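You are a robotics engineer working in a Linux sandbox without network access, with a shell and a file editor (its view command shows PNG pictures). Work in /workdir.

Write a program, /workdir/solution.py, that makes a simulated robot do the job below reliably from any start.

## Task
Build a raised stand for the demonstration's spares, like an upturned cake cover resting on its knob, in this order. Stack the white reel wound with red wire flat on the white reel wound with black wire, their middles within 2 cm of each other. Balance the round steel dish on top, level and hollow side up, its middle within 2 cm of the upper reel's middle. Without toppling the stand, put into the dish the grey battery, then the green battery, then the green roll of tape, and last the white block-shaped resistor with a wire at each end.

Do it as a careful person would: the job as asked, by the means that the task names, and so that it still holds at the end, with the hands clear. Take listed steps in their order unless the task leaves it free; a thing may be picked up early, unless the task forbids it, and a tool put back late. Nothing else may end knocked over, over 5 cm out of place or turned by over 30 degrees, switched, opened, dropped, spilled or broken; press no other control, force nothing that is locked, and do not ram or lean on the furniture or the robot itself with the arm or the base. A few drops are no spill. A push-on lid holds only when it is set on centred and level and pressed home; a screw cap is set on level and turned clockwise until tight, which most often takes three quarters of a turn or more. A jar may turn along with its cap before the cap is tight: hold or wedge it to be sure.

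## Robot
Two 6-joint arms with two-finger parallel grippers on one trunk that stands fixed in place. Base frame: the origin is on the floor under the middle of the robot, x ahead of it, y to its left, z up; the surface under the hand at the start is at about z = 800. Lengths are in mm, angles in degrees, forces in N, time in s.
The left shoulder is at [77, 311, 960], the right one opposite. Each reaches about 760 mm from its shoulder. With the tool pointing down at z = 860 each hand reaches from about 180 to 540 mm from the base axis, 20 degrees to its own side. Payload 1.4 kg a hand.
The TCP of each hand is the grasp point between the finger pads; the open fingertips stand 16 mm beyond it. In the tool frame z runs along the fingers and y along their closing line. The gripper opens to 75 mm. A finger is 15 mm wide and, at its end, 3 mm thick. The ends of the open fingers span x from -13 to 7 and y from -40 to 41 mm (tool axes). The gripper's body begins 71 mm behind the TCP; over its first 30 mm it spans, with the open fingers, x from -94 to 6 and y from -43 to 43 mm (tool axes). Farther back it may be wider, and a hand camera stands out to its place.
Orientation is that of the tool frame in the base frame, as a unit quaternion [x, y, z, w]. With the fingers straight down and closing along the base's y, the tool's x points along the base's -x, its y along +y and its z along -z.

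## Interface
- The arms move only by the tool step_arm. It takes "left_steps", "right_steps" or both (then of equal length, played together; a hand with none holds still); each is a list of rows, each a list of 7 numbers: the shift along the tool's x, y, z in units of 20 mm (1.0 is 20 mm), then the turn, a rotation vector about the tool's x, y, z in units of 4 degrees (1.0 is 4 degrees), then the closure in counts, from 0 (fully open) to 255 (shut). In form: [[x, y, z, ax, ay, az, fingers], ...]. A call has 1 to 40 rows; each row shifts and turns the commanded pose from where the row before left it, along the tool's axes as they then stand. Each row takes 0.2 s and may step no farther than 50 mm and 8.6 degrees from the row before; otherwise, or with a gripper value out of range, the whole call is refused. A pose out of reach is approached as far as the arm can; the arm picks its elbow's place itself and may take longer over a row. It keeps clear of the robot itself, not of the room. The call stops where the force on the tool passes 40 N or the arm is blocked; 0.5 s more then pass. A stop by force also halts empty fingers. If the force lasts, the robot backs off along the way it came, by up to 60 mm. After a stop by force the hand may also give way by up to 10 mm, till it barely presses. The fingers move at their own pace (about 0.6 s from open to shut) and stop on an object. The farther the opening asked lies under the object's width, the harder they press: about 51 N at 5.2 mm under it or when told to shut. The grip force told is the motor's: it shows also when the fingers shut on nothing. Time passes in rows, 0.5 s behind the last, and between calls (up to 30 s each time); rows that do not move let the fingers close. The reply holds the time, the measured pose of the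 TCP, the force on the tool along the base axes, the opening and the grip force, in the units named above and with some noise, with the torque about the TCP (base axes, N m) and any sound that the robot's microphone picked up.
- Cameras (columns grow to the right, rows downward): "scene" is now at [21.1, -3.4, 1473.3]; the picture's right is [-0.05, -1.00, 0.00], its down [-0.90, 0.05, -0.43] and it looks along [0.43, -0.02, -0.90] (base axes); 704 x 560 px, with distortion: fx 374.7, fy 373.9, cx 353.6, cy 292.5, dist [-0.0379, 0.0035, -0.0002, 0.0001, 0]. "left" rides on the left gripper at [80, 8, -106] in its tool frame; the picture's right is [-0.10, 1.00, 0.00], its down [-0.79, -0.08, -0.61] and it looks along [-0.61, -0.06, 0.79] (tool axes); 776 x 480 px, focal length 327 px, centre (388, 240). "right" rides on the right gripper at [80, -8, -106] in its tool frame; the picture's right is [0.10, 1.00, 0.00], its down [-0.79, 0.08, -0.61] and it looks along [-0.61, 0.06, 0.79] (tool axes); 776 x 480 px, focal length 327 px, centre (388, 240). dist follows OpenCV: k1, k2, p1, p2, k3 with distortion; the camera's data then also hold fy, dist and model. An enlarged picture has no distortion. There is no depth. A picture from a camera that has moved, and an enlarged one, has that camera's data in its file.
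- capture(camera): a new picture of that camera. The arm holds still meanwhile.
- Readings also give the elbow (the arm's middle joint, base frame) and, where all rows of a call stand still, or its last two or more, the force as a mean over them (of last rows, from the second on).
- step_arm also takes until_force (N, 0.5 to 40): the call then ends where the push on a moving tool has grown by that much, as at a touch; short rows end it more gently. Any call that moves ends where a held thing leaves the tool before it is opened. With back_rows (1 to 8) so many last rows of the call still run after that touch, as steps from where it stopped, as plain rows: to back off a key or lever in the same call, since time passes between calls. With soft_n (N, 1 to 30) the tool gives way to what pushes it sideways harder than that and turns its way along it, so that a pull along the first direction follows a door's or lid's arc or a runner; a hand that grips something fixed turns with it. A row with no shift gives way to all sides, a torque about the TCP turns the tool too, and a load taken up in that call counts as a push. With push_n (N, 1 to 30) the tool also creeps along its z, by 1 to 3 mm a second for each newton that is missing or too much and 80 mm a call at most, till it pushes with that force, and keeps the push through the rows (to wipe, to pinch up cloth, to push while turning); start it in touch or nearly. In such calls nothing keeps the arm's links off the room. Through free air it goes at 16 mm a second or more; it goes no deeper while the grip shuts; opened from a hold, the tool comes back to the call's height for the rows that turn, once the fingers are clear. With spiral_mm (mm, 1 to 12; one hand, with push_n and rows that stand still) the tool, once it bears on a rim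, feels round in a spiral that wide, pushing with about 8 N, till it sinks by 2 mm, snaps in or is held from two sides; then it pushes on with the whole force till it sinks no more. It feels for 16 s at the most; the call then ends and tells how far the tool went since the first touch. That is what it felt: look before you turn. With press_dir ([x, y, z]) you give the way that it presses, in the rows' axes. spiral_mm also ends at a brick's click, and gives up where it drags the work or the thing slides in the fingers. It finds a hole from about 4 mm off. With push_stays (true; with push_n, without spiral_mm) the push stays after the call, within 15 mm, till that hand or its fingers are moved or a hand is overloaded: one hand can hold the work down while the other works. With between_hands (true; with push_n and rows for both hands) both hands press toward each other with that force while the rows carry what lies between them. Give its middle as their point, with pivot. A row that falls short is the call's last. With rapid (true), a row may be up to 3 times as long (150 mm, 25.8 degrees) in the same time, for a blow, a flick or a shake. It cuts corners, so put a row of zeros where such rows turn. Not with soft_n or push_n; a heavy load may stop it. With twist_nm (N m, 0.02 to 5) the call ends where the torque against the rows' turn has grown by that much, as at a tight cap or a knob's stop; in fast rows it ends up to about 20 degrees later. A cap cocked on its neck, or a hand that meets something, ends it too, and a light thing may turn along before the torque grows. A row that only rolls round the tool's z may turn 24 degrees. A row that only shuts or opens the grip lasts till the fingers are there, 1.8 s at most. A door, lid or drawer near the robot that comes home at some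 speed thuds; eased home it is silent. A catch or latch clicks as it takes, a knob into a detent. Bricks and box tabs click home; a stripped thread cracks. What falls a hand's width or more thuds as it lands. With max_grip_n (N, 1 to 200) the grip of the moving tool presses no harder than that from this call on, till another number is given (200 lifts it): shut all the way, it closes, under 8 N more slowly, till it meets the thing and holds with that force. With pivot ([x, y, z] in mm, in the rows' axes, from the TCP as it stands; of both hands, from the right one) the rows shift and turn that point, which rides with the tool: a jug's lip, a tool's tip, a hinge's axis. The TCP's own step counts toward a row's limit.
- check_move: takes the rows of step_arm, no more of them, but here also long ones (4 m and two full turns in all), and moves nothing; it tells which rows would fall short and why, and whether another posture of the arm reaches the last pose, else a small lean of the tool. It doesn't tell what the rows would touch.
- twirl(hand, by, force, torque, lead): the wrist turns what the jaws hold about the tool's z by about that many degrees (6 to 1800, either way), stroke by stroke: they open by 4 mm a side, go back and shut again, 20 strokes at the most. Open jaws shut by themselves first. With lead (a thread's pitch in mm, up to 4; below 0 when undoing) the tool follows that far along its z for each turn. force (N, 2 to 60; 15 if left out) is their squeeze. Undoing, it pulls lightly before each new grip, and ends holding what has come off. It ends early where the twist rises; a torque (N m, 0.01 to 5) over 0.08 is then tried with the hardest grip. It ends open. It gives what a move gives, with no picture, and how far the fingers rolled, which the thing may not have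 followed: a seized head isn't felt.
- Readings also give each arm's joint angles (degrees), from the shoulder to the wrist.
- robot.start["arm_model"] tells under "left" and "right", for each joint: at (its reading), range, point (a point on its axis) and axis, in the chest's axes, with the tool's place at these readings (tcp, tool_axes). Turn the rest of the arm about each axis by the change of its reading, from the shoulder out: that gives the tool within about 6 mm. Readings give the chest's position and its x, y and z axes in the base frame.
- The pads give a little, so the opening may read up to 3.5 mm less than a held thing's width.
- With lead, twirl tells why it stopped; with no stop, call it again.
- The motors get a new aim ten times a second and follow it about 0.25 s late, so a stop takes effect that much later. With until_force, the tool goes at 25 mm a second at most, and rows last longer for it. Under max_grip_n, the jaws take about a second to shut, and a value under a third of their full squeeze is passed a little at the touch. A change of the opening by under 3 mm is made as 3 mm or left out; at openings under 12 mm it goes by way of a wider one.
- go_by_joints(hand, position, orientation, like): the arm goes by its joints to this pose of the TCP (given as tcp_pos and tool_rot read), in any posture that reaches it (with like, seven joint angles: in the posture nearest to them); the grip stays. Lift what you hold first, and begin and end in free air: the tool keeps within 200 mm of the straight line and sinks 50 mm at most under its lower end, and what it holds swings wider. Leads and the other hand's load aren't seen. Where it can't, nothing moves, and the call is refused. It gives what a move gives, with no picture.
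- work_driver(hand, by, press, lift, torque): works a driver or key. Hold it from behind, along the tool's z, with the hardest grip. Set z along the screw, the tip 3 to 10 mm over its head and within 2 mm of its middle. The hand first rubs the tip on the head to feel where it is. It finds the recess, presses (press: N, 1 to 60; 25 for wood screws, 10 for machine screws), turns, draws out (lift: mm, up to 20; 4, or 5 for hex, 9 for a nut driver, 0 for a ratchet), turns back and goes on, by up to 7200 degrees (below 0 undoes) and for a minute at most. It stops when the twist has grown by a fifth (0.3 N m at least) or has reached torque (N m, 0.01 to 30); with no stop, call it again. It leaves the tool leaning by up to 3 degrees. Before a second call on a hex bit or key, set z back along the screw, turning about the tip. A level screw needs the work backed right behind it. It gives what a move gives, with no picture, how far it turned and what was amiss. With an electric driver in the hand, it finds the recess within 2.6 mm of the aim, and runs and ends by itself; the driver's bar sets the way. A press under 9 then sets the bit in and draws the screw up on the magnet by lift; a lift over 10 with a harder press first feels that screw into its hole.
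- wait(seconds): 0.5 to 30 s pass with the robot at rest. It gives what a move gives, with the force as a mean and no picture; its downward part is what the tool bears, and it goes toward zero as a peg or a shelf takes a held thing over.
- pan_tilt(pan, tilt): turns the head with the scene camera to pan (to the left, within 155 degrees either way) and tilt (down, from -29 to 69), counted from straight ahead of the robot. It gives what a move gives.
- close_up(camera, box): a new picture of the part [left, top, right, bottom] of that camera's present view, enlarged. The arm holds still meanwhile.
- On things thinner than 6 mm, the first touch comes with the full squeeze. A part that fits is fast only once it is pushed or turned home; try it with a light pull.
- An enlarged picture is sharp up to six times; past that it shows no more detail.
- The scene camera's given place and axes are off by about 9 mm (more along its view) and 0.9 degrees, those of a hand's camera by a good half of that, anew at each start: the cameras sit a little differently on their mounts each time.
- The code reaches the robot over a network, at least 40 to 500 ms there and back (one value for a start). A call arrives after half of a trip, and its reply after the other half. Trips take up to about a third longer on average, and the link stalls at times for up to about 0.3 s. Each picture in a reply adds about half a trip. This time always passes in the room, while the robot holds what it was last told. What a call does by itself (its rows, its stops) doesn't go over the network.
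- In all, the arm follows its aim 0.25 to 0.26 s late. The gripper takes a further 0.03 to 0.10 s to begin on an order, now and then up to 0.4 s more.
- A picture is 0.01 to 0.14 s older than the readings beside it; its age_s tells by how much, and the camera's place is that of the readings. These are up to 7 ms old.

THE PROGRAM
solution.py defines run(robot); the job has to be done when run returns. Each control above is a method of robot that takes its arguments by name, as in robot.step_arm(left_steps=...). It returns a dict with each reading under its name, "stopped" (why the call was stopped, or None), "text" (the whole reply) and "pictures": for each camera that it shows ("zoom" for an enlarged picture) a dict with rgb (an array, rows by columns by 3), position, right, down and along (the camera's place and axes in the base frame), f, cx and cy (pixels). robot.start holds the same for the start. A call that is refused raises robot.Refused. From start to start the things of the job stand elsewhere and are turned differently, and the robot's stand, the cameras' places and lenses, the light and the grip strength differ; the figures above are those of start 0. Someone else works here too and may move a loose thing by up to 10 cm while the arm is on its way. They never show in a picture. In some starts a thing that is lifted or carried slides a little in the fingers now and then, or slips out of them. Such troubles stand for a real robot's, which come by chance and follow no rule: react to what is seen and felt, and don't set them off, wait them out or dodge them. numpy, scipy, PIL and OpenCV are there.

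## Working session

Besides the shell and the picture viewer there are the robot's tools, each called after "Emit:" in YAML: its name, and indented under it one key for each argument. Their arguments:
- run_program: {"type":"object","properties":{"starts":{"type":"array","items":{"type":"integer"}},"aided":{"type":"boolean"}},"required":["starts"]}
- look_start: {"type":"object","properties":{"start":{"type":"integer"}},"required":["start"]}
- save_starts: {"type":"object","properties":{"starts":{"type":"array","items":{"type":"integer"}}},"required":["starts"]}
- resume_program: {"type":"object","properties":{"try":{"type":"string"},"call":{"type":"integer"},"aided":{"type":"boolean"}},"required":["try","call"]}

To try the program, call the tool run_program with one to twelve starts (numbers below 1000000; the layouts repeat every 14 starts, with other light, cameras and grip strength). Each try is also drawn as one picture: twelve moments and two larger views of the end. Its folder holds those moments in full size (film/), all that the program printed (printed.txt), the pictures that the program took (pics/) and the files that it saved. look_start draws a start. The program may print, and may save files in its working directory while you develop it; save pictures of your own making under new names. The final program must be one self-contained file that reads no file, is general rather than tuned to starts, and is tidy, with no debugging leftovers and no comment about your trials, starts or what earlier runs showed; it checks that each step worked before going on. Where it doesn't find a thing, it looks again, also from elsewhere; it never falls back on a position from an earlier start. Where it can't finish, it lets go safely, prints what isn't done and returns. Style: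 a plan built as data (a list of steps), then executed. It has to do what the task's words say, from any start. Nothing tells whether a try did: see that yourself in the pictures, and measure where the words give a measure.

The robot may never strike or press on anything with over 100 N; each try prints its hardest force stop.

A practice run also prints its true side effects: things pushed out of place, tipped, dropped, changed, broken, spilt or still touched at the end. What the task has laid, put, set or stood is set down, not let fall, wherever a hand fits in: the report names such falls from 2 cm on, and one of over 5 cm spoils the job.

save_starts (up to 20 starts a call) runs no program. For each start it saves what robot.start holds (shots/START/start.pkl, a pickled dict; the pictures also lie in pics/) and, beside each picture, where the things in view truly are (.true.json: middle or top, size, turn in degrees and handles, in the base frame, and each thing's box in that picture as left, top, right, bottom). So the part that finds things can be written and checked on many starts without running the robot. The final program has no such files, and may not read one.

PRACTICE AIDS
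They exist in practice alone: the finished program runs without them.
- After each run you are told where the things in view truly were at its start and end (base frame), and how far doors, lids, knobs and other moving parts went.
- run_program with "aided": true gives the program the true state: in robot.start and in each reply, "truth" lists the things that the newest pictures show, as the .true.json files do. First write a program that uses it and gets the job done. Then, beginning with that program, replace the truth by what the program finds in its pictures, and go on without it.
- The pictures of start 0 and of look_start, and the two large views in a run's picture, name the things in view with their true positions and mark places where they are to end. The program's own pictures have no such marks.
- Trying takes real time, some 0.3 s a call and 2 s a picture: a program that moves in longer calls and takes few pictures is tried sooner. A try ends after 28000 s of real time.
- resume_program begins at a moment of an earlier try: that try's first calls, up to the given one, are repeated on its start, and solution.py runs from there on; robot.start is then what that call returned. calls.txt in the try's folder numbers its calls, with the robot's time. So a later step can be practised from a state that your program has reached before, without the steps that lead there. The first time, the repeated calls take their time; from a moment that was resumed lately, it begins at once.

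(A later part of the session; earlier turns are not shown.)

Emit:
run_program:
  starts: [136,137,138,139,140,141,142,143,144,145,146,147]

```text
start 136: the program ran to its end; ended at 440 s after 354 calls; force stops 0; side effects: none; picture: runs/031_start136/film.png
truly, at the start (base frame, mm): red reel of hook-up wire middle [476.0, 383.0, 812.0], turned 125.0 degrees; black reel of hook-up wire middle [417.0, 29.0, 812.0], turned 25.0 degrees; steel parts dish middle [400.0, 162.0, 821.0], turned 95.0 degrees; grey penlight cell middle [422.0, -262.0, 807.0], turned 87.0 degrees; green penlight cell middle [397.0, -144.0, 807.0], turned -54.0 degrees; insulating tape middle [492.0, -102.0, 809.0], turned 58.0 degrees; cement power resistor middle [383.0, -42.0, 804.0], turned 16.0 degrees; calculator plus key middle [591.0, -159.0, 816.0], slid to -0.0 (shut 0.0, open 2.0); calculator equals key middle [591.0, -136.0, 816.0], slid to -0.0 (shut 0.0, open 2.0); calculator minus key middle [614.0, -159.0, 816.0], slid to -0.0 (shut 0.0, open 2.0); black meter lead plug middle [656.0, -337.0, 840.0], turned -90.0 degrees; red meter lead plug middle [656.0, -363.0, 840.0], turned -90.0 degrees; calculator zero key middle [591.0, -113.0, 816.0], slid to -0.0 (shut 0.0, open 2.0); calculator three key middle [614.0, -136.0, 816.0], slid to -0.0 (shut 0.0, open 2.0); calculator times key middle [636.0, -159.0, 816.0], slid to -0.0 (shut 0.0, open 2.0); calculator two key middle [614.0, -113.0, 816.0], slid to -0.0 (shut 0.0, open 2.0)
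truly, at the end (base frame, mm): steel parts dish middle [422.0, 25.0, 869.0], turned 77.0 degrees; grey penlight cell middle [441.0, -18.0, 869.0], turned 21.0 degrees; green penlight cell middle [431.0, 9.0, 869.0], turned 11.0 degrees; insulating tape middle [418.0, 49.0, 871.0], turned 53.0 degrees; cement power resistor middle [386.0, 11.0, 866.0], turned -70.0 degrees
truly, parts that move: calculator plus key slides from 0 (shut) to 2 (open) mm: -0 at the start, -0 to -0 on the way, -0 at the end; calculator equals key slides from 0 (shut) to 2 (open) mm: -0 at the start, -0 to -0 on the way, -0 at the end; calculator minus key slides from 0 (shut) to 2 (open) mm: -0 at the start, -0 to -0 on the way, -0 at the end; calculator zero key slides from 0 (shut) to 2 (open) mm: -0 at the start, -0 to -0 on the way, -0 at the end; calculator three key slides from 0 (shut) to 2 (open) mm: -0 at the start, -0 to -0 on the way, -0 at the end; calculator times key slides from 0 (shut) to 2 (open) mm: -0 at the start, -0 to -0 on the way, -0 at the end; calculator two key slides from 0 (shut) to 2 (open) mm: -0 at the start, -0 to -0 on the way, -0 at the end; pen click button slides from 0 (shut) to 6 (open) mm: -0 at the start, -0 to -0 on the way, -0 at the end
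Trying to put the red reel on the black reel: the red reel isn't where it was
The stand is built and the spares are in the dish.

start 137: the program ran to its end; ended at 400 s after 301 calls; force stops 0; side effects: none; picture: runs/031_start137/film.png
truly, at the start (base frame, mm): red reel of hook-up wire middle [427.0, 309.0, 812.0], turned -129.0 degrees; black reel of hook-up wire middle [388.0, 3.0, 812.0], turned 2.0 degrees; steel parts dish middle [404.0, 134.0, 821.0], turned -169.0 degrees; grey penlight cell middle [476.0, -353.0, 807.0], turned 107.0 degrees; green penlight cell middle [333.0, -252.0, 807.0], turned -59.0 degrees; insulating tape middle [532.0, -52.0, 809.0], turned -158.0 degrees; cement power resistor middle [349.0, -134.0, 804.0], turned 41.0 degrees; red supply lead middle [661.0, 338.0, 814.0]; red lead alligator clip middle [638.0, 123.0, 803.0], turned -104.0 degrees; black supply lead middle [695.0, 304.0, 815.0]; black lead alligator clip middle [700.0, 126.0, 803.0], turned -98.0 degrees; ballpoint pen middle [658.0, 66.0, 811.0], turned -167.0 degrees; ten-way switch block middle [720.0, 93.0, 810.0], turned -90.0 degrees; calculator clear key middle [591.0, -141.0, 816.0], slid to -0.0 (shut 0.0, open 2.0); calculator zero key middle [591.0, -164.0, 816.0], slid to -0.0 (shut 0.0, open 2.0); calculator equals key middle [591.0, -187.0, 816.0], slid to -0.0 (shut 0.0, open 2.0)
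truly, at the end (base frame, mm): red reel of hook-up wire middle [392.0, -1.0, 836.0], turned -149.0 degrees; black reel of hook-up wire middle [388.0, 3.0, 812.0], turned 2.0 degrees; steel parts dish middle [391.0, -3.0, 869.0], turned 172.0 degrees; grey penlight cell middle [356.0, 16.0, 869.0], turned -109.0 degrees; green penlight cell middle [379.0, 12.0, 869.0], turned 71.0 degrees; insulating tape middle [417.0, -7.0, 871.0], turned 155.0 degrees; cement power resistor middle [379.0, -38.0, 866.0], turned -19.0 degrees
truly, parts that move: calculator clear key slides from 0 (shut) to 2 (open) mm: -0 at the start, -0 to -0 on the way, -0 at the end; calculator zero key slides from 0 (shut) to 2 (open) mm: -0 at the start, -0 to -0 on the way, -0 at the end; calculator equals key slides from 0 (shut) to 2 (open) mm: -0 at the start, -0 to -0 on the way, -0 at the end; calculator plus key slides from 0 (shut) to 2 (open) mm: -0 at the start, -0 to -0 on the way, -0 at the end; calculator one key slides from 0 (shut) to 2 (open) mm: -0 at the start, -0 to -0 on the way, -0 at the end; calculator two key slides from 0 (shut) to 2 (open) mm: -0 at the start, -0 to -0 on the way, -0 at the end; calculator three key slides from 0 (shut) to 2 (open) mm: -0 at the start, -0 to -0 on the way, -0 at the end; calculator minus key slides from 0 (shut) to 2 (open) mm: -0 at the start, -0 to -0 on the way, -0 at the end
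Trying to put the red reel on the black reel: the red reel isn't where it was
The stand is built and the spares are in the dish.

start 138: the program ran to its end; ended at 335 s after 257 calls; force stops 0; side effects: none; picture: runs/031_start138/film.png
truly, at the start (base frame, mm): red reel of hook-up wire middle [381.0, 271.0, 812.0], turned -151.0 degrees; black reel of hook-up wire middle [366.0, -50.0, 812.0], turned -59.0 degrees; steel parts dish middle [401.0, 120.0, 821.0], turned -173.0 degrees; green penlight cell middle [374.0, -180.0, 807.0], turned 46.0 degrees; insulating tape middle [479.0, -246.0, 809.0], turned -75.0 degrees; cement power resistor middle [323.0, -259.0, 804.0], turned 58.0 degrees; red supply lead middle [661.0, 288.0, 814.0]; calculator clear key middle [591.0, -191.0, 816.0], slid to -0.0 (shut 0.0, open 2.0); calculator zero key middle [591.0, -214.0, 816.0], slid to -0.0 (shut 0.0, open 2.0); calculator equals key middle [591.0, -237.0, 816.0], slid to -0.0 (shut 0.0, open 2.0); calculator plus key middle [591.0, -260.0, 816.0], slid to -0.0 (shut 0.0, open 2.0); calculator one key middle [614.0, -191.0, 816.0], slid to -0.0 (shut 0.0, open 2.0); calculator two key middle [614.0, -214.0, 816.0], slid to -0.0 (shut 0.0, open 2.0); black supply lead middle [695.0, 254.0, 815.0]; calculator three key middle [614.0, -237.0, 816.0], slid to -0.0 (shut 0.0, open 2.0)
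truly, at the end (base frame, mm): red reel of hook-up wire middle [367.0, -53.0, 836.0], turned 164.0 degrees; black reel of hook-up wire middle [366.0, -50.0, 812.0], turned -59.0 degrees; steel parts dish middle [369.0, -54.0, 869.0], turned 166.0 degrees; grey penlight cell middle [338.0, -35.0, 869.0], turned 65.0 degrees; green penlight cell middle [362.0, -41.0, 869.0], turned 64.0 degrees; insulating tape middle [395.0, -61.0, 871.0], turned -91.0 degrees; cement power resistor middle [356.0, -88.0, 866.0], turned -26.0 degrees
truly, parts that move: calculator clear key slides from 0 (shut) to 2 (open) mm: -0 at the start, -0 to -0 on the way, -0 at the end; calculator zero key slides from 0 (shut) to 2 (open) mm: -0 at the start, -0 to -0 on the way, -0 at the end; calculator equals key slides from 0 (shut) to 2 (open) mm: -0 at the start, -0 to -0 on the way, -0 at the end; calculator plus key slides from 0 (shut) to 2 (open) mm: -0 at the start, -0 to -0 on the way, -0 at the end; calculator one key slides from 0 (shut) to 2 (open) mm: -0 at the start, -0 to -0 on the way, -0 at the end; calculator two key slides from 0 (shut) to 2 (open) mm: -0 at the start, -0 to -0 on the way, -0 at the end; calculator three key slides from 0 (shut) to 2 (open) mm: -0 at the start, -0 to -0 on the way, -0 at the end; pen click button slides from 0 (shut) to 6 (open) mm: -0 at the start, -0 to -0 on the way, -0 at the end
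The stand is built and the spares are in the dish.

start 139: the program ran to its end; ended at 481 s after 354 calls; force stops 0; side effects: none; picture: runs/031_start139/film.png
truly, at the start (base frame, mm): red reel of hook-up wire middle [441.0, 335.0, 812.0], turned 169.0 degrees; black reel of hook-up wire middle [483.0, -22.0, 812.0], turned 45.0 degrees; steel parts dish middle [511.0, 166.0, 821.0], turned -113.0 degrees; grey penlight cell middle [593.0, -261.0, 807.0], turned -26.0 degrees; green penlight cell middle [447.0, -325.0, 807.0], turned -147.0 degrees; insulating tape middle [559.0, -123.0, 809.0], turned -10.0 degrees; cement power resistor middle [422.0, -72.0, 804.0], turned 95.0 degrees; calculator zero key middle [641.0, -114.0, 816.0], slid to -0.0 (shut 0.0, open 2.0); calculator clear key middle [641.0, -91.0, 816.0], slid to -0.0 (shut 0.0, open 2.0); calculator equals key middle [641.0, -137.0, 816.0], slid to -0.0 (shut 0.0, open 2.0); calculator plus key middle [641.0, -160.0, 816.0], slid to -0.0 (shut 0.0, open 2.0)
truly, at the end (base frame, mm): red reel of hook-up wire middle [486.0, -26.0, 836.0], turned 126.0 degrees; black reel of hook-up wire middle [483.0, -22.0, 812.0], turned 45.0 degrees; steel parts dish middle [488.0, -26.0, 869.0], turned -122.0 degrees; grey penlight cell middle [499.0, -72.0, 869.0], turned 4.0 degrees; green penlight cell middle [491.0, -43.0, 869.0], turned -178.0 degrees; insulating tape middle [492.0, 1.0, 871.0], turned 31.0 degrees; cement power resistor middle [453.0, -27.0, 866.0], turned 93.0 degrees
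truly, parts that move: calculator zero key slides from 0 (shut) to 2 (open) mm: -0 at the start, -0 to -0 on the way, -0 at the end; calculator clear key slides from 0 (shut) to 2 (open) mm: -0 at the start, -0 to -0 on the way, -0 at the end; calculator equals key slides from 0 (shut) to 2 (open) mm: -0 at the start, -0 to -0 on the way, -0 at the end; calculator plus key slides from 0 (shut) to 2 (open) mm: -0 at the start, -0 to -0 on the way, -0 at the end; calculator one key slides from 0 (shut) to 2 (open) mm: -0 at the start, -0 to -0 on the way, -0 at the end; calculator four key slides from 0 (shut) to 2 (open) mm: -0 at the start, -0 to -0 on the way, -0 at the end; pen click button slides from 0 (shut) to 6 (open) mm: -0 at the start, -0 to -0 on the way, -0 at the end; red lead clip jaw turns from 0 (shut) to 21 (open) degrees: 0 at the start, 0 to 0 on the way, 0 at the end
The stand is built and the spares are in the dish.

start 140: the program ran to its end; ended at 375 s after 307 calls; force stops 0; side effects: none; picture: runs/031_start140/film.png
truly, at the start (base frame, mm): red reel of hook-up wire middle [477.0, 265.0, 812.0], turned -150.0 degrees; black reel of hook-up wire middle [454.0, 7.0, 812.0], turned 18.0 degrees; steel parts dish middle [430.0, 130.0, 821.0], turned -90.0 degrees; grey penlight cell middle [545.0, -266.0, 807.0], turned -90.0 degrees; green penlight cell middle [335.0, -314.0, 807.0], turned 136.0 degrees; insulating tape middle [507.0, -126.0, 809.0], turned -50.0 degrees; cement power resistor middle [359.0, -188.0, 804.0], turned -11.0 degrees; calculator clear key middle [591.0, -141.0, 816.0], slid to -0.0 (shut 0.0, open 2.0); calculator zero key middle [591.0, -164.0, 816.0], slid to -0.0 (shut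 0.0, open 2.0); calculator equals key middle [591.0, -187.0, 816.0], slid to -0.0 (shut 0.0, open 2.0); calculator plus key middle [591.0, -210.0, 816.0], slid to -0.0 (shut 0.0, open 2.0); red lead alligator clip middle [638.0, 123.0, 803.0], turned -104.0 degrees; calculator one key middle [614.0, -141.0, 816.0], slid to -0.0 (shut 0.0, open 2.0); calculator two key middle [614.0, -164.0, 816.0], slid to -0.0 (shut 0.0, open 2.0); red supply lead middle [661.0, 338.0, 814.0]; calculator three key middle [614.0, -187.0, 816.0], slid to -0.0 (shut 0.0, open 2.0)
truly, at the end (base frame, mm): red reel of hook-up wire middle [456.0, 3.0, 836.0], turned -137.0 degrees; black reel of hook-up wire middle [455.0, 6.0, 812.0], turned 18.0 degrees; steel parts dish middle [458.0, 3.0, 869.0], turned -100.0 degrees; grey penlight cell middle [467.0, -35.0, 869.0], turned -173.0 degrees; green penlight cell middle [469.0, -10.0, 869.0], turned -175.0 degrees; insulating tape middle [462.0, 28.0, 871.0], turned -66.0 degrees; cement power resistor middle [422.0, -1.0, 866.0], turned 96.0 degrees
truly, parts that move: calculator clear key slides from 0 (shut) to 2 (open) mm: -0 at the start, -0 to -0 on the way, -0 at the end; calculator zero key slides from 0 (shut) to 2 (open) mm: -0 at the start, -0 to -0 on the way, -0 at the end; calculator equals key slides from 0 (shut) to 2 (open) mm: -0 at the start, -0 to -0 on the way, -0 at the end; calculator plus key slides from 0 (shut) to 2 (open) mm: -0 at the start, -0 to -0 on the way, -0 at the end; calculator one key slides from 0 (shut) to 2 (open) mm: -0 at the start, -0 to -0 on the way, -0 at the end; calculator two key slides from 0 (shut) to 2 (open) mm: -0 at the start, -0 to -0 on the way, -0 at the end; calculator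 three key slides from 0 (shut) to 2 (open) mm: -0 at the start, -0 to -0 on the way, -0 at the end; calculator minus key slides from 0 (shut) to 2 (open) mm: -0 at the start, -0 to -0 on the way, -0 at the end
The stand is built and the spares are in the dish.

start 141: the program ran to its end; ended at 558 s after 377 calls; force stops 0; side effects: none; picture: runs/031_start141/film.png
truly, at the start (base frame, mm): red reel of hook-up wire middle [471.0, 292.0, 812.0], turned -160.0 degrees; black reel of hook-up wire middle [430.0, -30.0, 812.0], turned -90.0 degrees; steel parts dish middle [457.0, 108.0, 821.0], turned 84.0 degrees; grey penlight cell middle [494.0, -283.0, 807.0], turned 80.0 degrees; green penlight cell middle [399.0, -391.0, 807.0], turned 100.0 degrees; insulating tape middle [498.0, -115.0, 809.0], turned 77.0 degrees; cement power resistor middle [376.0, -92.0, 804.0], turned -96.0 degrees; calculator plus key middle [591.0, -209.0, 816.0], slid to -0.0 (shut 0.0, open 2.0); calculator equals key middle [591.0, -186.0, 816.0], slid to -0.0 (shut 0.0, open 2.0); calculator minus key middle [614.0, -209.0, 816.0], slid to -0.0 (shut 0.0, open 2.0); calculator zero key middle [591.0, -163.0, 816.0], slid to -0.0 (shut 0.0, open 2.0); calculator three key middle [614.0, -186.0, 816.0], slid to -0.0 (shut 0.0, open 2.0); calculator clear key middle [591.0, -140.0, 816.0], slid to -0.0 (shut 0.0, open 2.0); calculator times key middle [636.0, -209.0, 816.0], slid to -0.0 (shut 0.0, open 2.0); calculator two key middle [614.0, -163.0, 816.0], slid to -0.0 (shut 0.0, open 2.0); calculator six key middle [636.0, -186.0, 816.0], slid to -0.0 (shut 0.0, open 2.0)
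truly, at the end (base frame, mm): red reel of hook-up wire middle [433.0, -34.0, 836.0], turned 152.0 degrees; black reel of hook-up wire middle [430.0, -30.0, 812.0], turned -90.0 degrees; steel parts dish middle [434.0, -33.0, 869.0], turned 71.0 degrees; grey penlight cell middle [394.0, -7.0, 869.0], turned 64.0 degrees; green penlight cell middle [422.0, -21.0, 869.0], turned -116.0 degrees; insulating tape middle [459.0, -39.0, 871.0], turned 57.0 degrees; cement power resistor middle [418.0, -66.0, 866.0], turned 154.0 degrees
truly, parts that move: calculator plus key slides from 0 (shut) to 2 (open) mm: -0 at the start, -0 to -0 on the way, -0 at the end; calculator equals key slides from 0 (shut) to 2 (open) mm: -0 at the start, -0 to -0 on the way, -0 at the end; calculator minus key slides from 0 (shut) to 2 (open) mm: -0 at the start, -0 to -0 on the way, -0 at the end; calculator zero key slides from 0 (shut) to 2 (open) mm: -0 at the start, -0 to -0 on the way, -0 at the end; calculator three key slides from 0 (shut) to 2 (open) mm: -0 at the start, -0 to -0 on the way, -0 at the end; calculator clear key slides from 0 (shut) to 2 (open) mm: -0 at the start, -0 to -0 on the way, -0 at the end; calculator times key slides from 0 (shut) to 2 (open) mm: -0 at the start, -0 to -0 on the way, -0 at the end; calculator two key slides from 0 (shut) to 2 (open) mm: -0 at the start, -0 to -0 on the way, -0 at the end
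Trying to put the red reel on the black reel: the red reel isn't where it was
The stand is built and the spares are in the dish.

start 142: the program ran to its end; ended at 483 s after 309 calls; force stops 0; side effects: none; picture: runs/031_start142/film.png
truly, at the start (base frame, mm): red reel of hook-up wire middle [416.0, 335.0, 812.0], turned 19.0 degrees; black reel of hook-up wire middle [398.0, -4.0, 812.0], turned 152.0 degrees; steel parts dish middle [415.0, 126.0, 821.0], turned -4.0 degrees; grey penlight cell middle [407.0, -316.0, 807.0], turned 118.0 degrees; green penlight cell middle [497.0, -321.0, 807.0], turned 104.0 degrees; insulating tape middle [463.0, -138.0, 809.0], turned -168.0 degrees; cement power resistor middle [333.0, -100.0, 804.0], turned 19.0 degrees; calculator plus key middle [591.0, -210.0, 816.0], slid to -0.0 (shut 0.0, open 2.0); calculator equals key middle [591.0, -187.0, 816.0], slid to -0.0 (shut 0.0, open 2.0); calculator minus key middle [614.0, -210.0, 816.0], slid to -0.0 (shut 0.0, open 2.0); calculator zero key middle [591.0, -164.0, 816.0], slid to -0.0 (shut 0.0, open 2.0); calculator three key middle [614.0, -187.0, 816.0], slid to -0.0 (shut 0.0, open 2.0); calculator clear key middle [591.0, -141.0, 816.0], slid to -0.0 (shut 0.0, open 2.0); calculator times key middle [636.0, -210.0, 816.0], slid to -0.0 (shut 0.0, open 2.0); calculator two key middle [614.0, -164.0, 816.0], slid to -0.0 (shut 0.0, open 2.0); calculator six key middle [636.0, -187.0, 816.0], slid to -0.0 (shut 0.0, open 2.0)
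truly, at the end (base frame, mm): red reel of hook-up wire middle [401.0, -7.0, 836.0], turned -43.0 degrees; black reel of hook-up wire middle [398.0, -4.0, 812.0], turned 152.0 degrees; steel parts dish middle [401.0, -8.0, 869.0], turned -22.0 degrees; grey penlight cell middle [415.0, -46.0, 869.0], turned -169.0 degrees; green penlight cell middle [410.0, -23.0, 869.0], turned -168.0 degrees; insulating tape middle [403.0, 19.0, 871.0], turned -180.0 degrees; cement power resistor middle [369.0, -15.0, 866.0], turned 101.0 degrees
truly, parts that move: calculator plus key slides from 0 (shut) to 2 (open) mm: -0 at the start, -0 to -0 on the way, -0 at the end; calculator equals key slides from 0 (shut) to 2 (open) mm: -0 at the start, -0 to -0 on the way, -0 at the end; calculator minus key slides from 0 (shut) to 2 (open) mm: -0 at the start, -0 to -0 on the way, -0 at the end; calculator zero key slides from 0 (shut) to 2 (open) mm: -0 at the start, -0 to -0 on the way, -0 at the end; calculator three key slides from 0 (shut) to 2 (open) mm: -0 at the start, -0 to -0 on the way, -0 at the end; calculator clear key slides from 0 (shut) to 2 (open) mm: -0 at the start, -0 to -0 on the way, -0 at the end; calculator times key slides from 0 (shut) to 2 (open) mm: -0 at the start, -0 to -0 on the way, -0 at the end; calculator two key slides from 0 (shut) to 2 (open) mm: -0 at the start, -0 to -0 on the way, -0 at the end
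Trying to put the green battery into the dish: the green battery isn't where it was
The stand is built and the spares are in the dish.

start 143: the program ran to its end; ended at 498 s after 385 calls; force stops 0; side effects: none; picture: runs/031_start143/film.png
truly, at the start (base frame, mm): red reel of hook-up wire middle [431.0, 399.0, 812.0], turned 19.0 degrees; black reel of hook-up wire middle [438.0, 35.0, 812.0], turned 168.0 degrees; steel parts dish middle [437.0, 162.0, 821.0], turned -93.0 degrees; grey penlight cell middle [533.0, -286.0, 807.0], turned 54.0 degrees; green penlight cell middle [328.0, -122.0, 807.0], turned 129.0 degrees; insulating tape middle [545.0, -5.0, 809.0], turned 46.0 degrees; cement power resistor middle [399.0, -87.0, 804.0], turned -133.0 degrees; calculator plus key middle [591.0, -159.0, 816.0], slid to -0.0 (shut 0.0, open 2.0); calculator equals key middle [591.0, -136.0, 816.0], slid to -0.0 (shut 0.0, open 2.0); calculator minus key middle [614.0, -159.0, 816.0], slid to -0.0 (shut 0.0, open 2.0); black meter lead plug middle [656.0, -337.0, 840.0], turned -90.0 degrees; red meter lead plug middle [656.0, -363.0, 840.0], turned -90.0 degrees; calculator zero key middle [591.0, -113.0, 816.0], slid to -0.0 (shut 0.0, open 2.0); calculator three key middle [614.0, -136.0, 816.0], slid to -0.0 (shut 0.0, open 2.0); calculator times key middle [636.0, -159.0, 816.0], slid to -0.0 (shut 0.0, open 2.0); calculator clear key middle [591.0, -90.0, 816.0], slid to -0.0 (shut 0.0, open 2.0)
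truly, at the end (base frame, mm): steel parts dish middle [440.0, 31.0, 869.0], turned -112.0 degrees; grey penlight cell middle [402.0, 51.0, 869.0], turned 70.0 degrees; green penlight cell middle [423.0, 45.0, 869.0], turned 68.0 degrees; insulating tape middle [466.0, 27.0, 871.0], turned 69.0 degrees; cement power resistor middle [427.0, 0.0, 866.0], turned 159.0 degrees
truly, parts that move: calculator plus key slides from 0 (shut) to 2 (open) mm: -0 at the start, -0 to -0 on the way, -0 at the end; calculator equals key slides from 0 (shut) to 2 (open) mm: -0 at the start, -0 to -0 on the way, -0 at the end; calculator minus key slides from 0 (shut) to 2 (open) mm: -0 at the start, -0 to -0 on the way, -0 at the end; calculator zero key slides from 0 (shut) to 2 (open) mm: -0 at the start, -0 to -0 on the way, -0 at the end; calculator three key slides from 0 (shut) to 2 (open) mm: -0 at the start, -0 to -0 on the way, -0 at the end; calculator times key slides from 0 (shut) to 2 (open) mm: -0 at the start, -0 to -0 on the way, -0 at the end; calculator clear key slides from 0 (shut) to 2 (open) mm: -0 at the start, -0 to -0 on the way, -0 at the end; pen click button slides from 0 (shut) to 6 (open) mm: -0 at the start, -0 to -0 on the way, -0 at the end
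Trying to move the tape clear of the stand: the fingers didn't close well on the tape
The stand is built and the spares are in the dish.

start 144: the program ran to its end; ended at 425 s after 332 calls; force stops 0; side effects: none; picture: runs/031_start144/film.png
truly, at the start (base frame, mm): red reel of hook-up wire middle [431.0, 256.0, 812.0], turned -31.0 degrees; black reel of hook-up wire middle [406.0, -73.0, 812.0], turned -128.0 degrees; steel parts dish middle [408.0, 111.0, 821.0], turned -90.0 degrees; grey penlight cell middle [421.0, -146.0, 807.0], turned -165.0 degrees; green penlight cell middle [380.0, -364.0, 807.0], turned -95.0 degrees; insulating tape middle [529.0, -185.0, 809.0], turned 0.0 degrees; cement power resistor middle [339.0, -248.0, 804.0], turned -39.0 degrees; red supply lead middle [661.0, 338.0, 814.0]; red lead alligator clip middle [638.0, 123.0, 803.0], turned -104.0 degrees; black supply lead middle [695.0, 304.0, 815.0]; black lead alligator clip middle [700.0, 126.0, 803.0], turned -98.0 degrees; ballpoint pen middle [658.0, 66.0, 811.0], turned -167.0 degrees; ten-way switch block middle [720.0, 93.0, 810.0], turned -90.0 degrees; calculator clear key middle [591.0, -141.0, 816.0], slid to -0.0 (shut 0.0, open 2.0); calculator zero key middle [591.0, -164.0, 816.0], slid to -0.0 (shut 0.0, open 2.0); calculator equals key middle [591.0, -187.0, 816.0], slid to -0.0 (shut 0.0, open 2.0)
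truly, at the end (base frame, mm): red reel of hook-up wire middle [409.0, -76.0, 836.0], turned -72.0 degrees; black reel of hook-up wire middle [406.0, -73.0, 812.0], turned -128.0 degrees; steel parts dish middle [408.0, -76.0, 869.0], turned -93.0 degrees; grey penlight cell middle [415.0, -115.0, 869.0], turned -177.0 degrees; green penlight cell middle [419.0, -92.0, 869.0], turned 1.0 degrees; insulating tape middle [414.0, -51.0, 871.0], turned 63.0 degrees; cement power resistor middle [374.0, -82.0, 866.0], turned 91.0 degrees
truly, parts that move: calculator clear key slides from 0 (shut) to 2 (open) mm: -0 at the start, -0 to -0 on the way, -0 at the end; calculator zero key slides from 0 (shut) to 2 (open) mm: -0 at the start, -0 to -0 on the way, -0 at the end; calculator equals key slides from 0 (shut) to 2 (open) mm: -0 at the start, -0 to -0 on the way, -0 at the end; calculator plus key slides from 0 (shut) to 2 (open) mm: -0 at the start, -0 to -0 on the way, -0 at the end; calculator one key slides from 0 (shut) to 2 (open) mm: -0 at the start, -0 to -0 on the way, -0 at the end; calculator two key slides from 0 (shut) to 2 (open) mm: -0 at the start, -0 to -0 on the way, -0 at the end; calculator three key slides from 0 (shut) to 2 (open) mm: -0 at the start, -0 to -0 on the way, -0 at the end; calculator minus key slides from 0 (shut) to 2 (open) mm: -0 at the start, -0 to -0 on the way, -0 at the end
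The stand is built and the spares are in the dish.

start 145: the program ran to its end; ended at 357 s after 262 calls; force stops 0; side effects: none; picture: runs/031_start145/film.png
truly, at the start (base frame, mm): red reel of hook-up wire middle [412.0, 273.0, 812.0], turned 156.0 degrees; black reel of hook-up wire middle [406.0, -65.0, 812.0], turned -134.0 degrees; steel parts dish middle [420.0, 118.0, 821.0], turned -91.0 degrees; grey penlight cell middle [357.0, -271.0, 807.0], turned 27.0 degrees; green penlight cell middle [299.0, -341.0, 807.0], turned -83.0 degrees; insulating tape middle [448.0, -178.0, 809.0], turned -120.0 degrees; cement power resistor middle [335.0, -180.0, 804.0], turned -115.0 degrees; calculator clear key middle [541.0, -141.0, 816.0], slid to -0.0 (shut 0.0, open 2.0); calculator zero key middle [541.0, -164.0, 816.0], slid to -0.0 (shut 0.0, open 2.0); calculator equals key middle [541.0, -187.0, 816.0], slid to -0.0 (shut 0.0, open 2.0); red supply lead middle [611.0, 338.0, 814.0]; calculator plus key middle [541.0, -210.0, 816.0], slid to -0.0 (shut 0.0, open 2.0); calculator one key middle [564.0, -141.0, 816.0], slid to -0.0 (shut 0.0, open 2.0); calculator two key middle [564.0, -164.0, 816.0], slid to -0.0 (shut 0.0, open 2.0); calculator three key middle [564.0, -187.0, 816.0], slid to -0.0 (shut 0.0, open 2.0); calculator minus key middle [564.0, -210.0, 816.0], slid to -0.0 (shut 0.0, open 2.0)
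truly, at the end (base frame, mm): red reel of hook-up wire middle [409.0, -70.0, 836.0], turned 119.0 degrees; black reel of hook-up wire middle [406.0, -65.0, 812.0], turned -134.0 degrees; steel parts dish middle [410.0, -70.0, 869.0], turned -91.0 degrees; grey penlight cell middle [379.0, -46.0, 869.0], turned 61.0 degrees; green penlight cell middle [399.0, -53.0, 869.0], turned 58.0 degrees; insulating tape middle [435.0, -79.0, 871.0], turned 135.0 degrees; cement power resistor middle [395.0, -102.0, 866.0], turned 151.0 degrees; red meter lead plug middle [606.0, -413.0, 840.0], turned -90.0 degrees; red meter lead middle [619.0, -592.0, 806.0]; black meter lead plug middle [606.0, -387.0, 840.0], turned -90.0 degrees; black meter lead middle [626.0, -594.0, 806.0]
truly, parts that move: calculator clear key slides from 0 (shut) to 2 (open) mm: -0 at the start, -0 to -0 on the way, -0 at the end; calculator zero key slides from 0 (shut) to 2 (open) mm: -0 at the start, -0 to -0 on the way, -0 at the end; calculator equals key slides from 0 (shut) to 2 (open) mm: -0 at the start, -0 to -0 on the way, -0 at the end; calculator plus key slides from 0 (shut) to 2 (open) mm: -0 at the start, -0 to -0 on the way, -0 at the end; calculator one key slides from 0 (shut) to 2 (open) mm: -0 at the start, -0 to -0 on the way, -0 at the end; calculator two key slides from 0 (shut) to 2 (open) mm: -0 at the start, -0 to -0 on the way, -0 at the end; calculator three key slides from 0 (shut) to 2 (open) mm: -0 at the start, -0 to -0 on the way, -0 at the end; calculator minus key slides from 0 (shut) to 2 (open) mm: -0 at the start, -0 to -0 on the way, -0 at the end
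The stand is built and the spares are in the dish.

start 146: the program ran to its end; ended at 436 s after 278 calls; force stops 0; side effects: none; picture: runs/031_start146/film.png
truly, at the start (base frame, mm): red reel of hook-up wire middle [390.0, 227.0, 812.0], turned -80.0 degrees; black reel of hook-up wire middle [387.0, -94.0, 812.0], turned -129.0 degrees; steel parts dish middle [413.0, 63.0, 821.0], turned -42.0 degrees; grey penlight cell middle [376.0, -397.0, 807.0], turned -150.0 degrees; green penlight cell middle [449.0, -382.0, 807.0], turned -60.0 degrees; insulating tape middle [445.0, -206.0, 809.0], turned -4.0 degrees; cement power resistor middle [342.0, -198.0, 804.0], turned 5.0 degrees; calculator plus key middle [591.0, -260.0, 816.0], slid to -0.0 (shut 0.0, open 2.0); calculator equals key middle [591.0, -237.0, 816.0], slid to -0.0 (shut 0.0, open 2.0); calculator zero key middle [591.0, -214.0, 816.0], slid to -0.0 (shut 0.0, open 2.0); calculator clear key middle [591.0, -191.0, 816.0], slid to -0.0 (shut 0.0, open 2.0); calculator minus key middle [614.0, -260.0, 816.0], slid to -0.0 (shut 0.0, open 2.0); calculator three key middle [614.0, -237.0, 816.0], slid to -0.0 (shut 0.0, open 2.0); calculator two key middle [614.0, -214.0, 816.0], slid to -0.0 (shut 0.0, open 2.0); calculator one key middle [614.0, -191.0, 816.0], slid to -0.0 (shut 0.0, open 2.0); calculator times key middle [636.0, -260.0, 816.0], slid to -0.0 (shut 0.0, open 2.0)
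truly, at the end (base frame, mm): red reel of hook-up wire middle [392.0, -98.0, 836.0], turned -120.0 degrees; black reel of hook-up wire middle [388.0, -94.0, 812.0], turned -129.0 degrees; steel parts dish middle [391.0, -98.0, 869.0], turned -57.0 degrees; grey penlight cell middle [396.0, -140.0, 869.0], turned -178.0 degrees; green penlight cell middle [398.0, -114.0, 869.0], turned 1.0 degrees; insulating tape middle [397.0, -72.0, 871.0], turned -45.0 degrees; cement power resistor middle [356.0, -99.0, 866.0], turned 91.0 degrees
truly, parts that move: calculator plus key slides from 0 (shut) to 2 (open) mm: -0 at the start, -0 to -0 on the way, -0 at the end; calculator equals key slides from 0 (shut) to 2 (open) mm: -0 at the start, -0 to -0 on the way, -0 at the end; calculator zero key slides from 0 (shut) to 2 (open) mm: -0 at the start, -0 to -0 on the way, -0 at the end; calculator clear key slides from 0 (shut) to 2 (open) mm: -0 at the start, -0 to -0 on the way, -0 at the end; calculator minus key slides from 0 (shut) to 2 (open) mm: -0 at the start, -0 to -0 on the way, -0 at the end; calculator three key slides from 0 (shut) to 2 (open) mm: -0 at the start, -0 to -0 on the way, -0 at the end; calculator two key slides from 0 (shut) to 2 (open) mm: -0 at the start, -0 to -0 on the way, -0 at the end; calculator one key slides from 0 (shut) to 2 (open) mm: -0 at the start, -0 to -0 on the way, -0 at the end
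The stand is built and the spares are in the dish.

start 147: the program ran to its end; ended at 401 s after 330 calls; force stops 0; side effects: none; picture: runs/031_start147/film.png
truly, at the start (base frame, mm): red reel of hook-up wire middle [474.0, 319.0, 812.0], turned 56.0 degrees; black reel of hook-up wire middle [391.0, 14.0, 812.0], turned -93.0 degrees; steel parts dish middle [415.0, 149.0, 821.0], turned 85.0 degrees; grey penlight cell middle [340.0, -241.0, 807.0], turned 123.0 degrees; green penlight cell middle [402.0, -278.0, 807.0], turned 91.0 degrees; insulating tape middle [494.0, -130.0, 809.0], turned 154.0 degrees; cement power resistor middle [343.0, -102.0, 804.0], turned -35.0 degrees; calculator plus key middle [591.0, -210.0, 816.0], slid to -0.0 (shut 0.0, open 2.0); calculator equals key middle [591.0, -187.0, 816.0], slid to -0.0 (shut 0.0, open 2.0); calculator minus key middle [614.0, -210.0, 816.0], slid to -0.0 (shut 0.0, open 2.0); calculator zero key middle [591.0, -164.0, 816.0], slid to -0.0 (shut 0.0, open 2.0); calculator three key middle [614.0, -187.0, 816.0], slid to -0.0 (shut 0.0, open 2.0); calculator clear key middle [591.0, -141.0, 816.0], slid to -0.0 (shut 0.0, open 2.0); calculator times key middle [636.0, -210.0, 816.0], slid to -0.0 (shut 0.0, open 2.0); calculator two key middle [614.0, -164.0, 816.0], slid to -0.0 (shut 0.0, open 2.0); calculator six key middle [636.0, -187.0, 816.0], slid to -0.0 (shut 0.0, open 2.0)
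truly, at the end (base frame, mm): black reel of hook-up wire middle [391.0, 14.0, 812.0], turned -93.0 degrees; steel parts dish middle [395.0, 9.0, 869.0], turned 69.0 degrees; grey penlight cell middle [411.0, -29.0, 869.0], turned -166.0 degrees; green penlight cell middle [407.0, -8.0, 869.0], turned 14.0 degrees; insulating tape middle [397.0, 37.0, 871.0], turned -139.0 degrees; cement power resistor middle [361.0, 5.0, 866.0], turned -77.0 degrees
truly, parts that move: calculator plus key slides from 0 (shut) to 2 (open) mm: -0 at the start, -0 to -0 on the way, -0 at the end; calculator equals key slides from 0 (shut) to 2 (open) mm: -0 at the start, -0 to -0 on the way, -0 at the end; calculator minus key slides from 0 (shut) to 2 (open) mm: -0 at the start, -0 to -0 on the way, -0 at the end; calculator zero key slides from 0 (shut) to 2 (open) mm: -0 at the start, -0 to -0 on the way, -0 at the end; calculator three key slides from 0 (shut) to 2 (open) mm: -0 at the start, -0 to -0 on the way, -0 at the end; calculator clear key slides from 0 (shut) to 2 (open) mm: -0 at the start, -0 to -0 on the way, -0 at the end; calculator times key slides from 0 (shut) to 2 (open) mm: -0 at the start, -0 to -0 on the way, -0 at the end; calculator two key slides from 0 (shut) to 2 (open) mm: -0 at the start, -0 to -0 on the way, -0 at the end
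The stand is built and the spares are in the dish.
```

```bash
cd /workdir && md5sum solution.py dev/final_a.py && wc -l solution.py && ls runs | tail -15 && ls runs/031_start143 && cat runs/031_start143/printed.txt
```

```text
57e63deb1847849b96707d7e11b86b2a  solution.py
57e63deb1847849b96707d7e11b86b2a  dev/final_a.py
1715 solution.py
030_start133
030_start134
030_start135
031_start136
031_start137
031_start138
031_start139
031_start140
031_start141
031_start142
031_start143
031_start144
031_start145
031_start146
031_start147
calls.txt
film
film.png
pics
printed.txt
solution.py
Trying to move the tape clear of the stand: the fingers didn't close well on the tape
The stand is built and the spares are in the dish.
```

View /workdir/runs/031_start143/film.png

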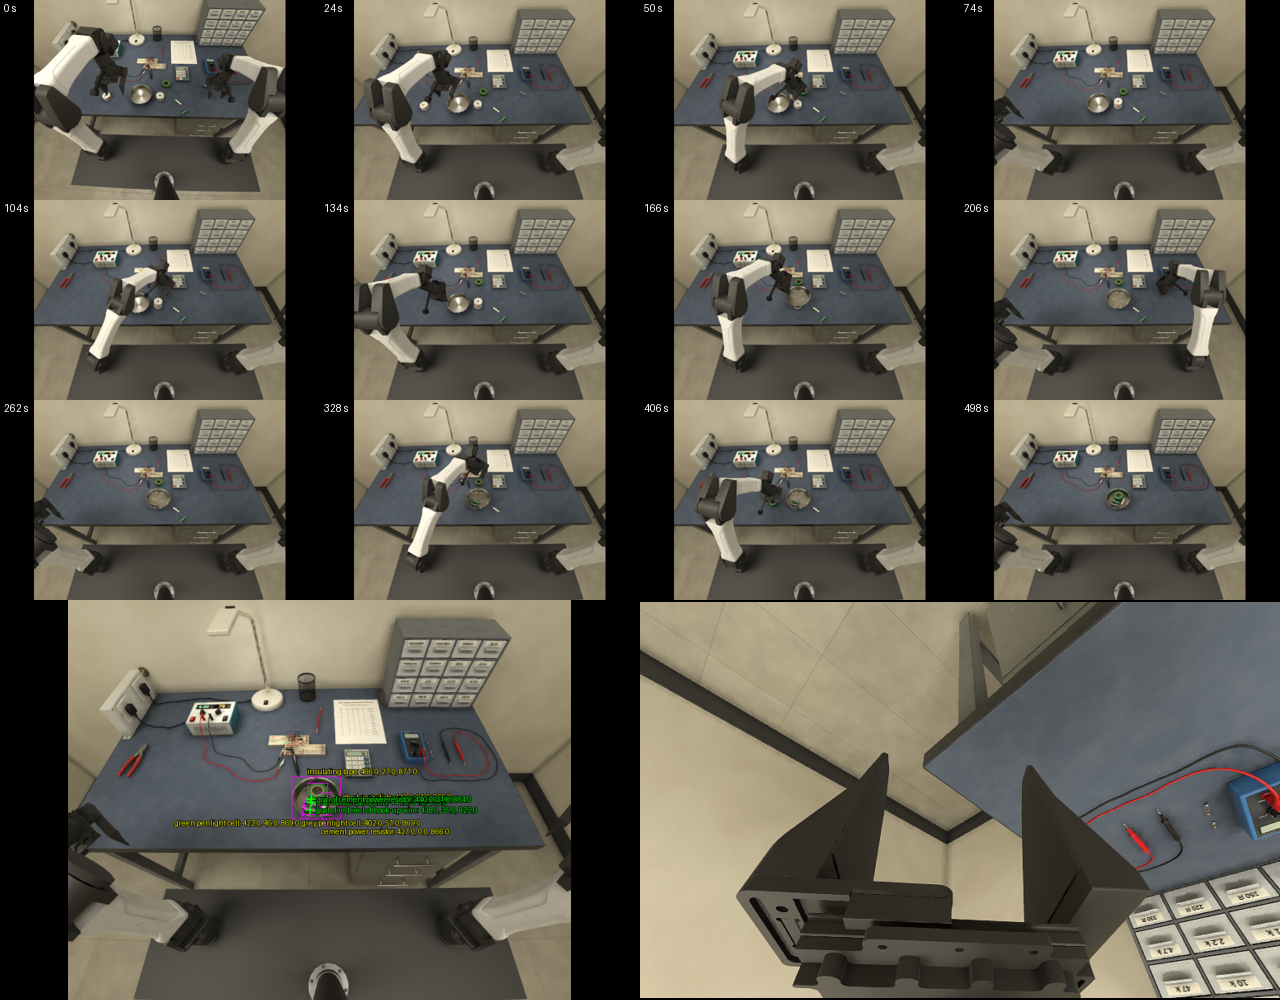

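```bash
cd /workdir && for d in runs/031_*; do echo "== $d"; cat $d/printed.txt; done; grep -nE "open\(|pickle|np\.load|imread|imwrite|truth|start [0-9]|trial" solution.py | head; sed -n 1,60p solution.py; tail -120 solution.py
```

```text
== runs/031_start136
Trying to put the red reel on the black reel: the red reel isn't where it was
The stand is built and the spares are in the dish.
== runs/031_start137
Trying to put the red reel on the black reel: the red reel isn't where it was
The stand is built and the spares are in the dish.
== runs/031_start138
The stand is built and the spares are in the dish.
== runs/031_start139
The stand is built and the spares are in the dish.
== runs/031_start140
The stand is built and the spares are in the dish.
== runs/031_start141
Trying to put the red reel on the black reel: the red reel isn't where it was
The stand is built and the spares are in the dish.
== runs/031_start142
Trying to put the green battery into the dish: the green battery isn't where it was
The stand is built and the spares are in the dish.
== runs/031_start143
Trying to move the tape clear of the stand: the fingers didn't close well on the tape
The stand is built and the spares are in the dish.
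== runs/031_start144
The stand is built and the spares are in the dish.
== runs/031_start145
The stand is built and the spares are in the dish.
== runs/031_start146
The stand is built and the spares are in the dish.
== runs/031_start147
The stand is built and the spares are in the dish.
"""Stack two reels, balance a dish on them and put four spares into the dish.

PLAN lists the steps. The head camera maps the bench before and after each of them,
and a step counts as done only when that map shows it. The arms' readings are only
roughly true, so each hand finds its own place in the map from its camera before it
takes or leaves anything. Lengths are in mm and angles in degrees.
"""
from dataclasses import dataclass, field, replace

import cv2
import numpy as np
from scipy import ndimage
from scipy.optimize import least_squares
from scipy.spatial import cKDTree
from scipy.spatial.transform import Rotation

TABLE = 800.0
UP = np.array([0.0, 0.0, 1.0])


# ---------------------------------------------------------------- geometry

def turn(vector):
    """Rotation matrix of a rotation vector."""
    return Rotation.from_rotvec(np.radians(vector)).as_matrix()


def turn_of(matrix):
    """Rotation vector of a rotation matrix."""
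    return np.degrees(Rotation.from_matrix(matrix).as_rotvec())


def length(vector):
    return float(np.linalg.norm(vector))


def heading(angle):
    return np.array([np.cos(np.radians(angle)), np.sin(np.radians(angle)), 0.0])


def bearing(vector):
    return float(np.degrees(np.arctan2(vector[1], vector[0])))


def wrapped(angle):
    return (angle + 180) % 360 - 180


def squared_up(matrix):
    """The rotation nearest to a matrix of rounded axes."""
    return Rotation.from_matrix(matrix).as_matrix()


class Pose:
    """A rigid frame: place p and axes R (as columns)."""

    def __init__(self, p=(0, 0, 0), R=None):
        self.p = np.array(p, float)
        self.R = np.eye(3) if R is None else np.array(R, float)

            place = np.r_[(base + way * min(1 - 40 / length(way), 400 / length(way)))[:2], TABLE + 160]
            self.travel(arm, Pose(place, tool_axes(bearing(way) + turned, 10)))
            if len(self.eyes.sight(arm)) > (1 if turned == 0 else 0) and arm.mount_known:
                return
        raise Trouble(f"the {arm.side} hand can't make out where it is")

    def check_hold(self, arm):
        if not arm.holding:
            raise Trouble(f"the {arm.load.name} isn't in the hand")

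    def approach(self, arm, name, grip, frame):
        """Bring the hand down to a thing, looking again on the way; returns the thing's frame as last seen."""
        bench = self.bench
        self.planner.tried.append((arm.side, frame @ grip.tool))
        self.get_bearings(arm)
        planned = bench.things[name]

        def thing():
            change = bench.things[name].minus(planned)
            return frame.moved(change[:3], UP * change[5])

        arm.aperture = grip.wide
        self.travel(arm, lifted(frame @ grip.tool, 65))
        for rise in (SHAPES[name].height / 2 + 18, 5, 0):
            if name not in self.eyes.sight(arm, name) and rise:
                arm.go(arm.within_reach(lifted(thing() @ grip.tool, 65)))
                if name in SPARES:
                    del bench.things[name]
                raise Trouble(f"the {name} isn't where it was")
            touched = arm.settle(arm.within_reach(lifted(thing() @ grip.tool, rise)), 2.0 if rise > 5 else 1.2)
            if touched:
                break
        above = lowest_tip(arm.pose, arm.opening) - TABLE
        if touched and above < 8:
            arm.learn(arm.pose.moved(-above * UP))
        elif touched:
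            arm.go(arm.within_reach(lifted(thing() @ grip.tool, 65)))
            raise Trouble(f"a finger met something at the {name}")
        return thing()

    def push(self, arm, name, grip, frame, shift):
        """Slide a thing along the bench with the shut fingers."""
        tool = self.approach(arm, name, grip, frame) @ grip.tool
        del self.bench.things[name]
        for pose in tool.steps_to(tool.moved(shift), int(length(shift) / 12) + 1):
            arm.settle(arm.within_reach(pose), 2.5)
        self.withdraw(arm)

    def take(self, arm, name, grip, frame):
        """Shut the fingers on a thing and lift it."""
        bench, shape = self.bench, SHAPES[name]
        home = self.approach(arm, name, grip, frame)
        in_hand = arm.pose.inverse() @ home
        if shape is not DISH:
            middle = grip.tool.inverse()(shape.height / 2 * UP)
            in_hand = grip.tool.inverse().moved((in_hand(shape.height / 2 * UP) - middle) * (1, 0, 1))
        arm.load = Load(name, in_hand, grip, home)
        del bench.things[name]
        bench.carried.add(name)
        arm.grip(0, force=200 if shape is DISH else 40)
        if not grip.width - 4.5 < arm.opening < grip.width + 4 or not arm.holding:
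            self.let_go(arm, arm.load.home)
            raise Trouble(f"the fingers didn't close well on the {name}")
        arm.go(arm.within_reach(arm.pose.moved((40 if shape is DISH else 30) * UP)), speed=50)
        self.check_hold(arm)
        self.eyes.sight(arm)

    def leave(self, arm, spot, support):
        """Carry the held thing to a spot, lower it there under the camera's eye, and let go."""
        bench, load = self.bench, arm.load
        anchor = bench.things.get(support)
        gap = 4.0 if support == "dish" else -1.5 if load.shape is REEL else 0.5

        def place():
            return spot.moved(bench.things[support].p - anchor.p) if support else spot

        def target(rise):
            tool = rest_on(place(), load.name, load.in_hand, load.grip.loose).moved(gap * UP)
            return arm.within_reach(tool.moved(rise * UP) if load.shape is DISH else lifted(tool, rise))

        heights = (60, 35, 15, 5, 0) if support == "dish" else (45, 22, 8, 0)
        self.travel(arm, target(heights[0]))
        for rise in heights[1:]:
            self.check_hold(arm)
            seen = self.eyes.sight(arm, support if load.shape is not DISH else None)
            if load.shape is DISH:
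                self.eyes.watch_dish(arm)
            elif support and support not in seen and (rise == heights[1] or support == "dish" and rise > 8):
                raise Trouble(f"the {support} isn't where it was")
            if arm.settle(target(rise), 2.0 if rise > 8 else 1.5):
                break
        self.check_hold(arm)
        if support and arm.pose.p[2] > target(8).p[2]:
            raise Trouble(f"the {load.name} met something before it was down")
        self.let_go(arm, place())

    def let_go(self, arm, pose):
        """Open the fingers round a thing that rests in this pose, and draw them up."""
        self.bench.things[arm.load.name] = pose
        arm.grip(arm.load.grip.loose)
        arm.load = None
        self.withdraw(arm)

    def withdraw(self, arm):
        arm.glide(arm.command.moved(lifted(arm.pose, 30).p - arm.pose.p))
        arm.go(arm.within_reach(lifted(arm.pose, 45)), speed=80)


def run(robot):
    """Work on the plan's first step that the pictures don't show as done, until there is none."""
    job, tries = Job(robot), {step: step.tries for step in PLAN}
    while step := next((step for step in PLAN if (tries[step] or step.required) and not job.is_done(step)), None):
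        if not tries[step]:
            break
        tries[step] -= 1
        job.attempt(step, job.carry_out, step)
        job.clear_hands()
        job.attempt("map the bench", job.bench.survey)
    left = [str(step) for step in PLAN if step.required and not job.is_done(step)]
    print("Not done: " + "; ".join(left) if left else "The stand is built and the spares are in the dish.")
```

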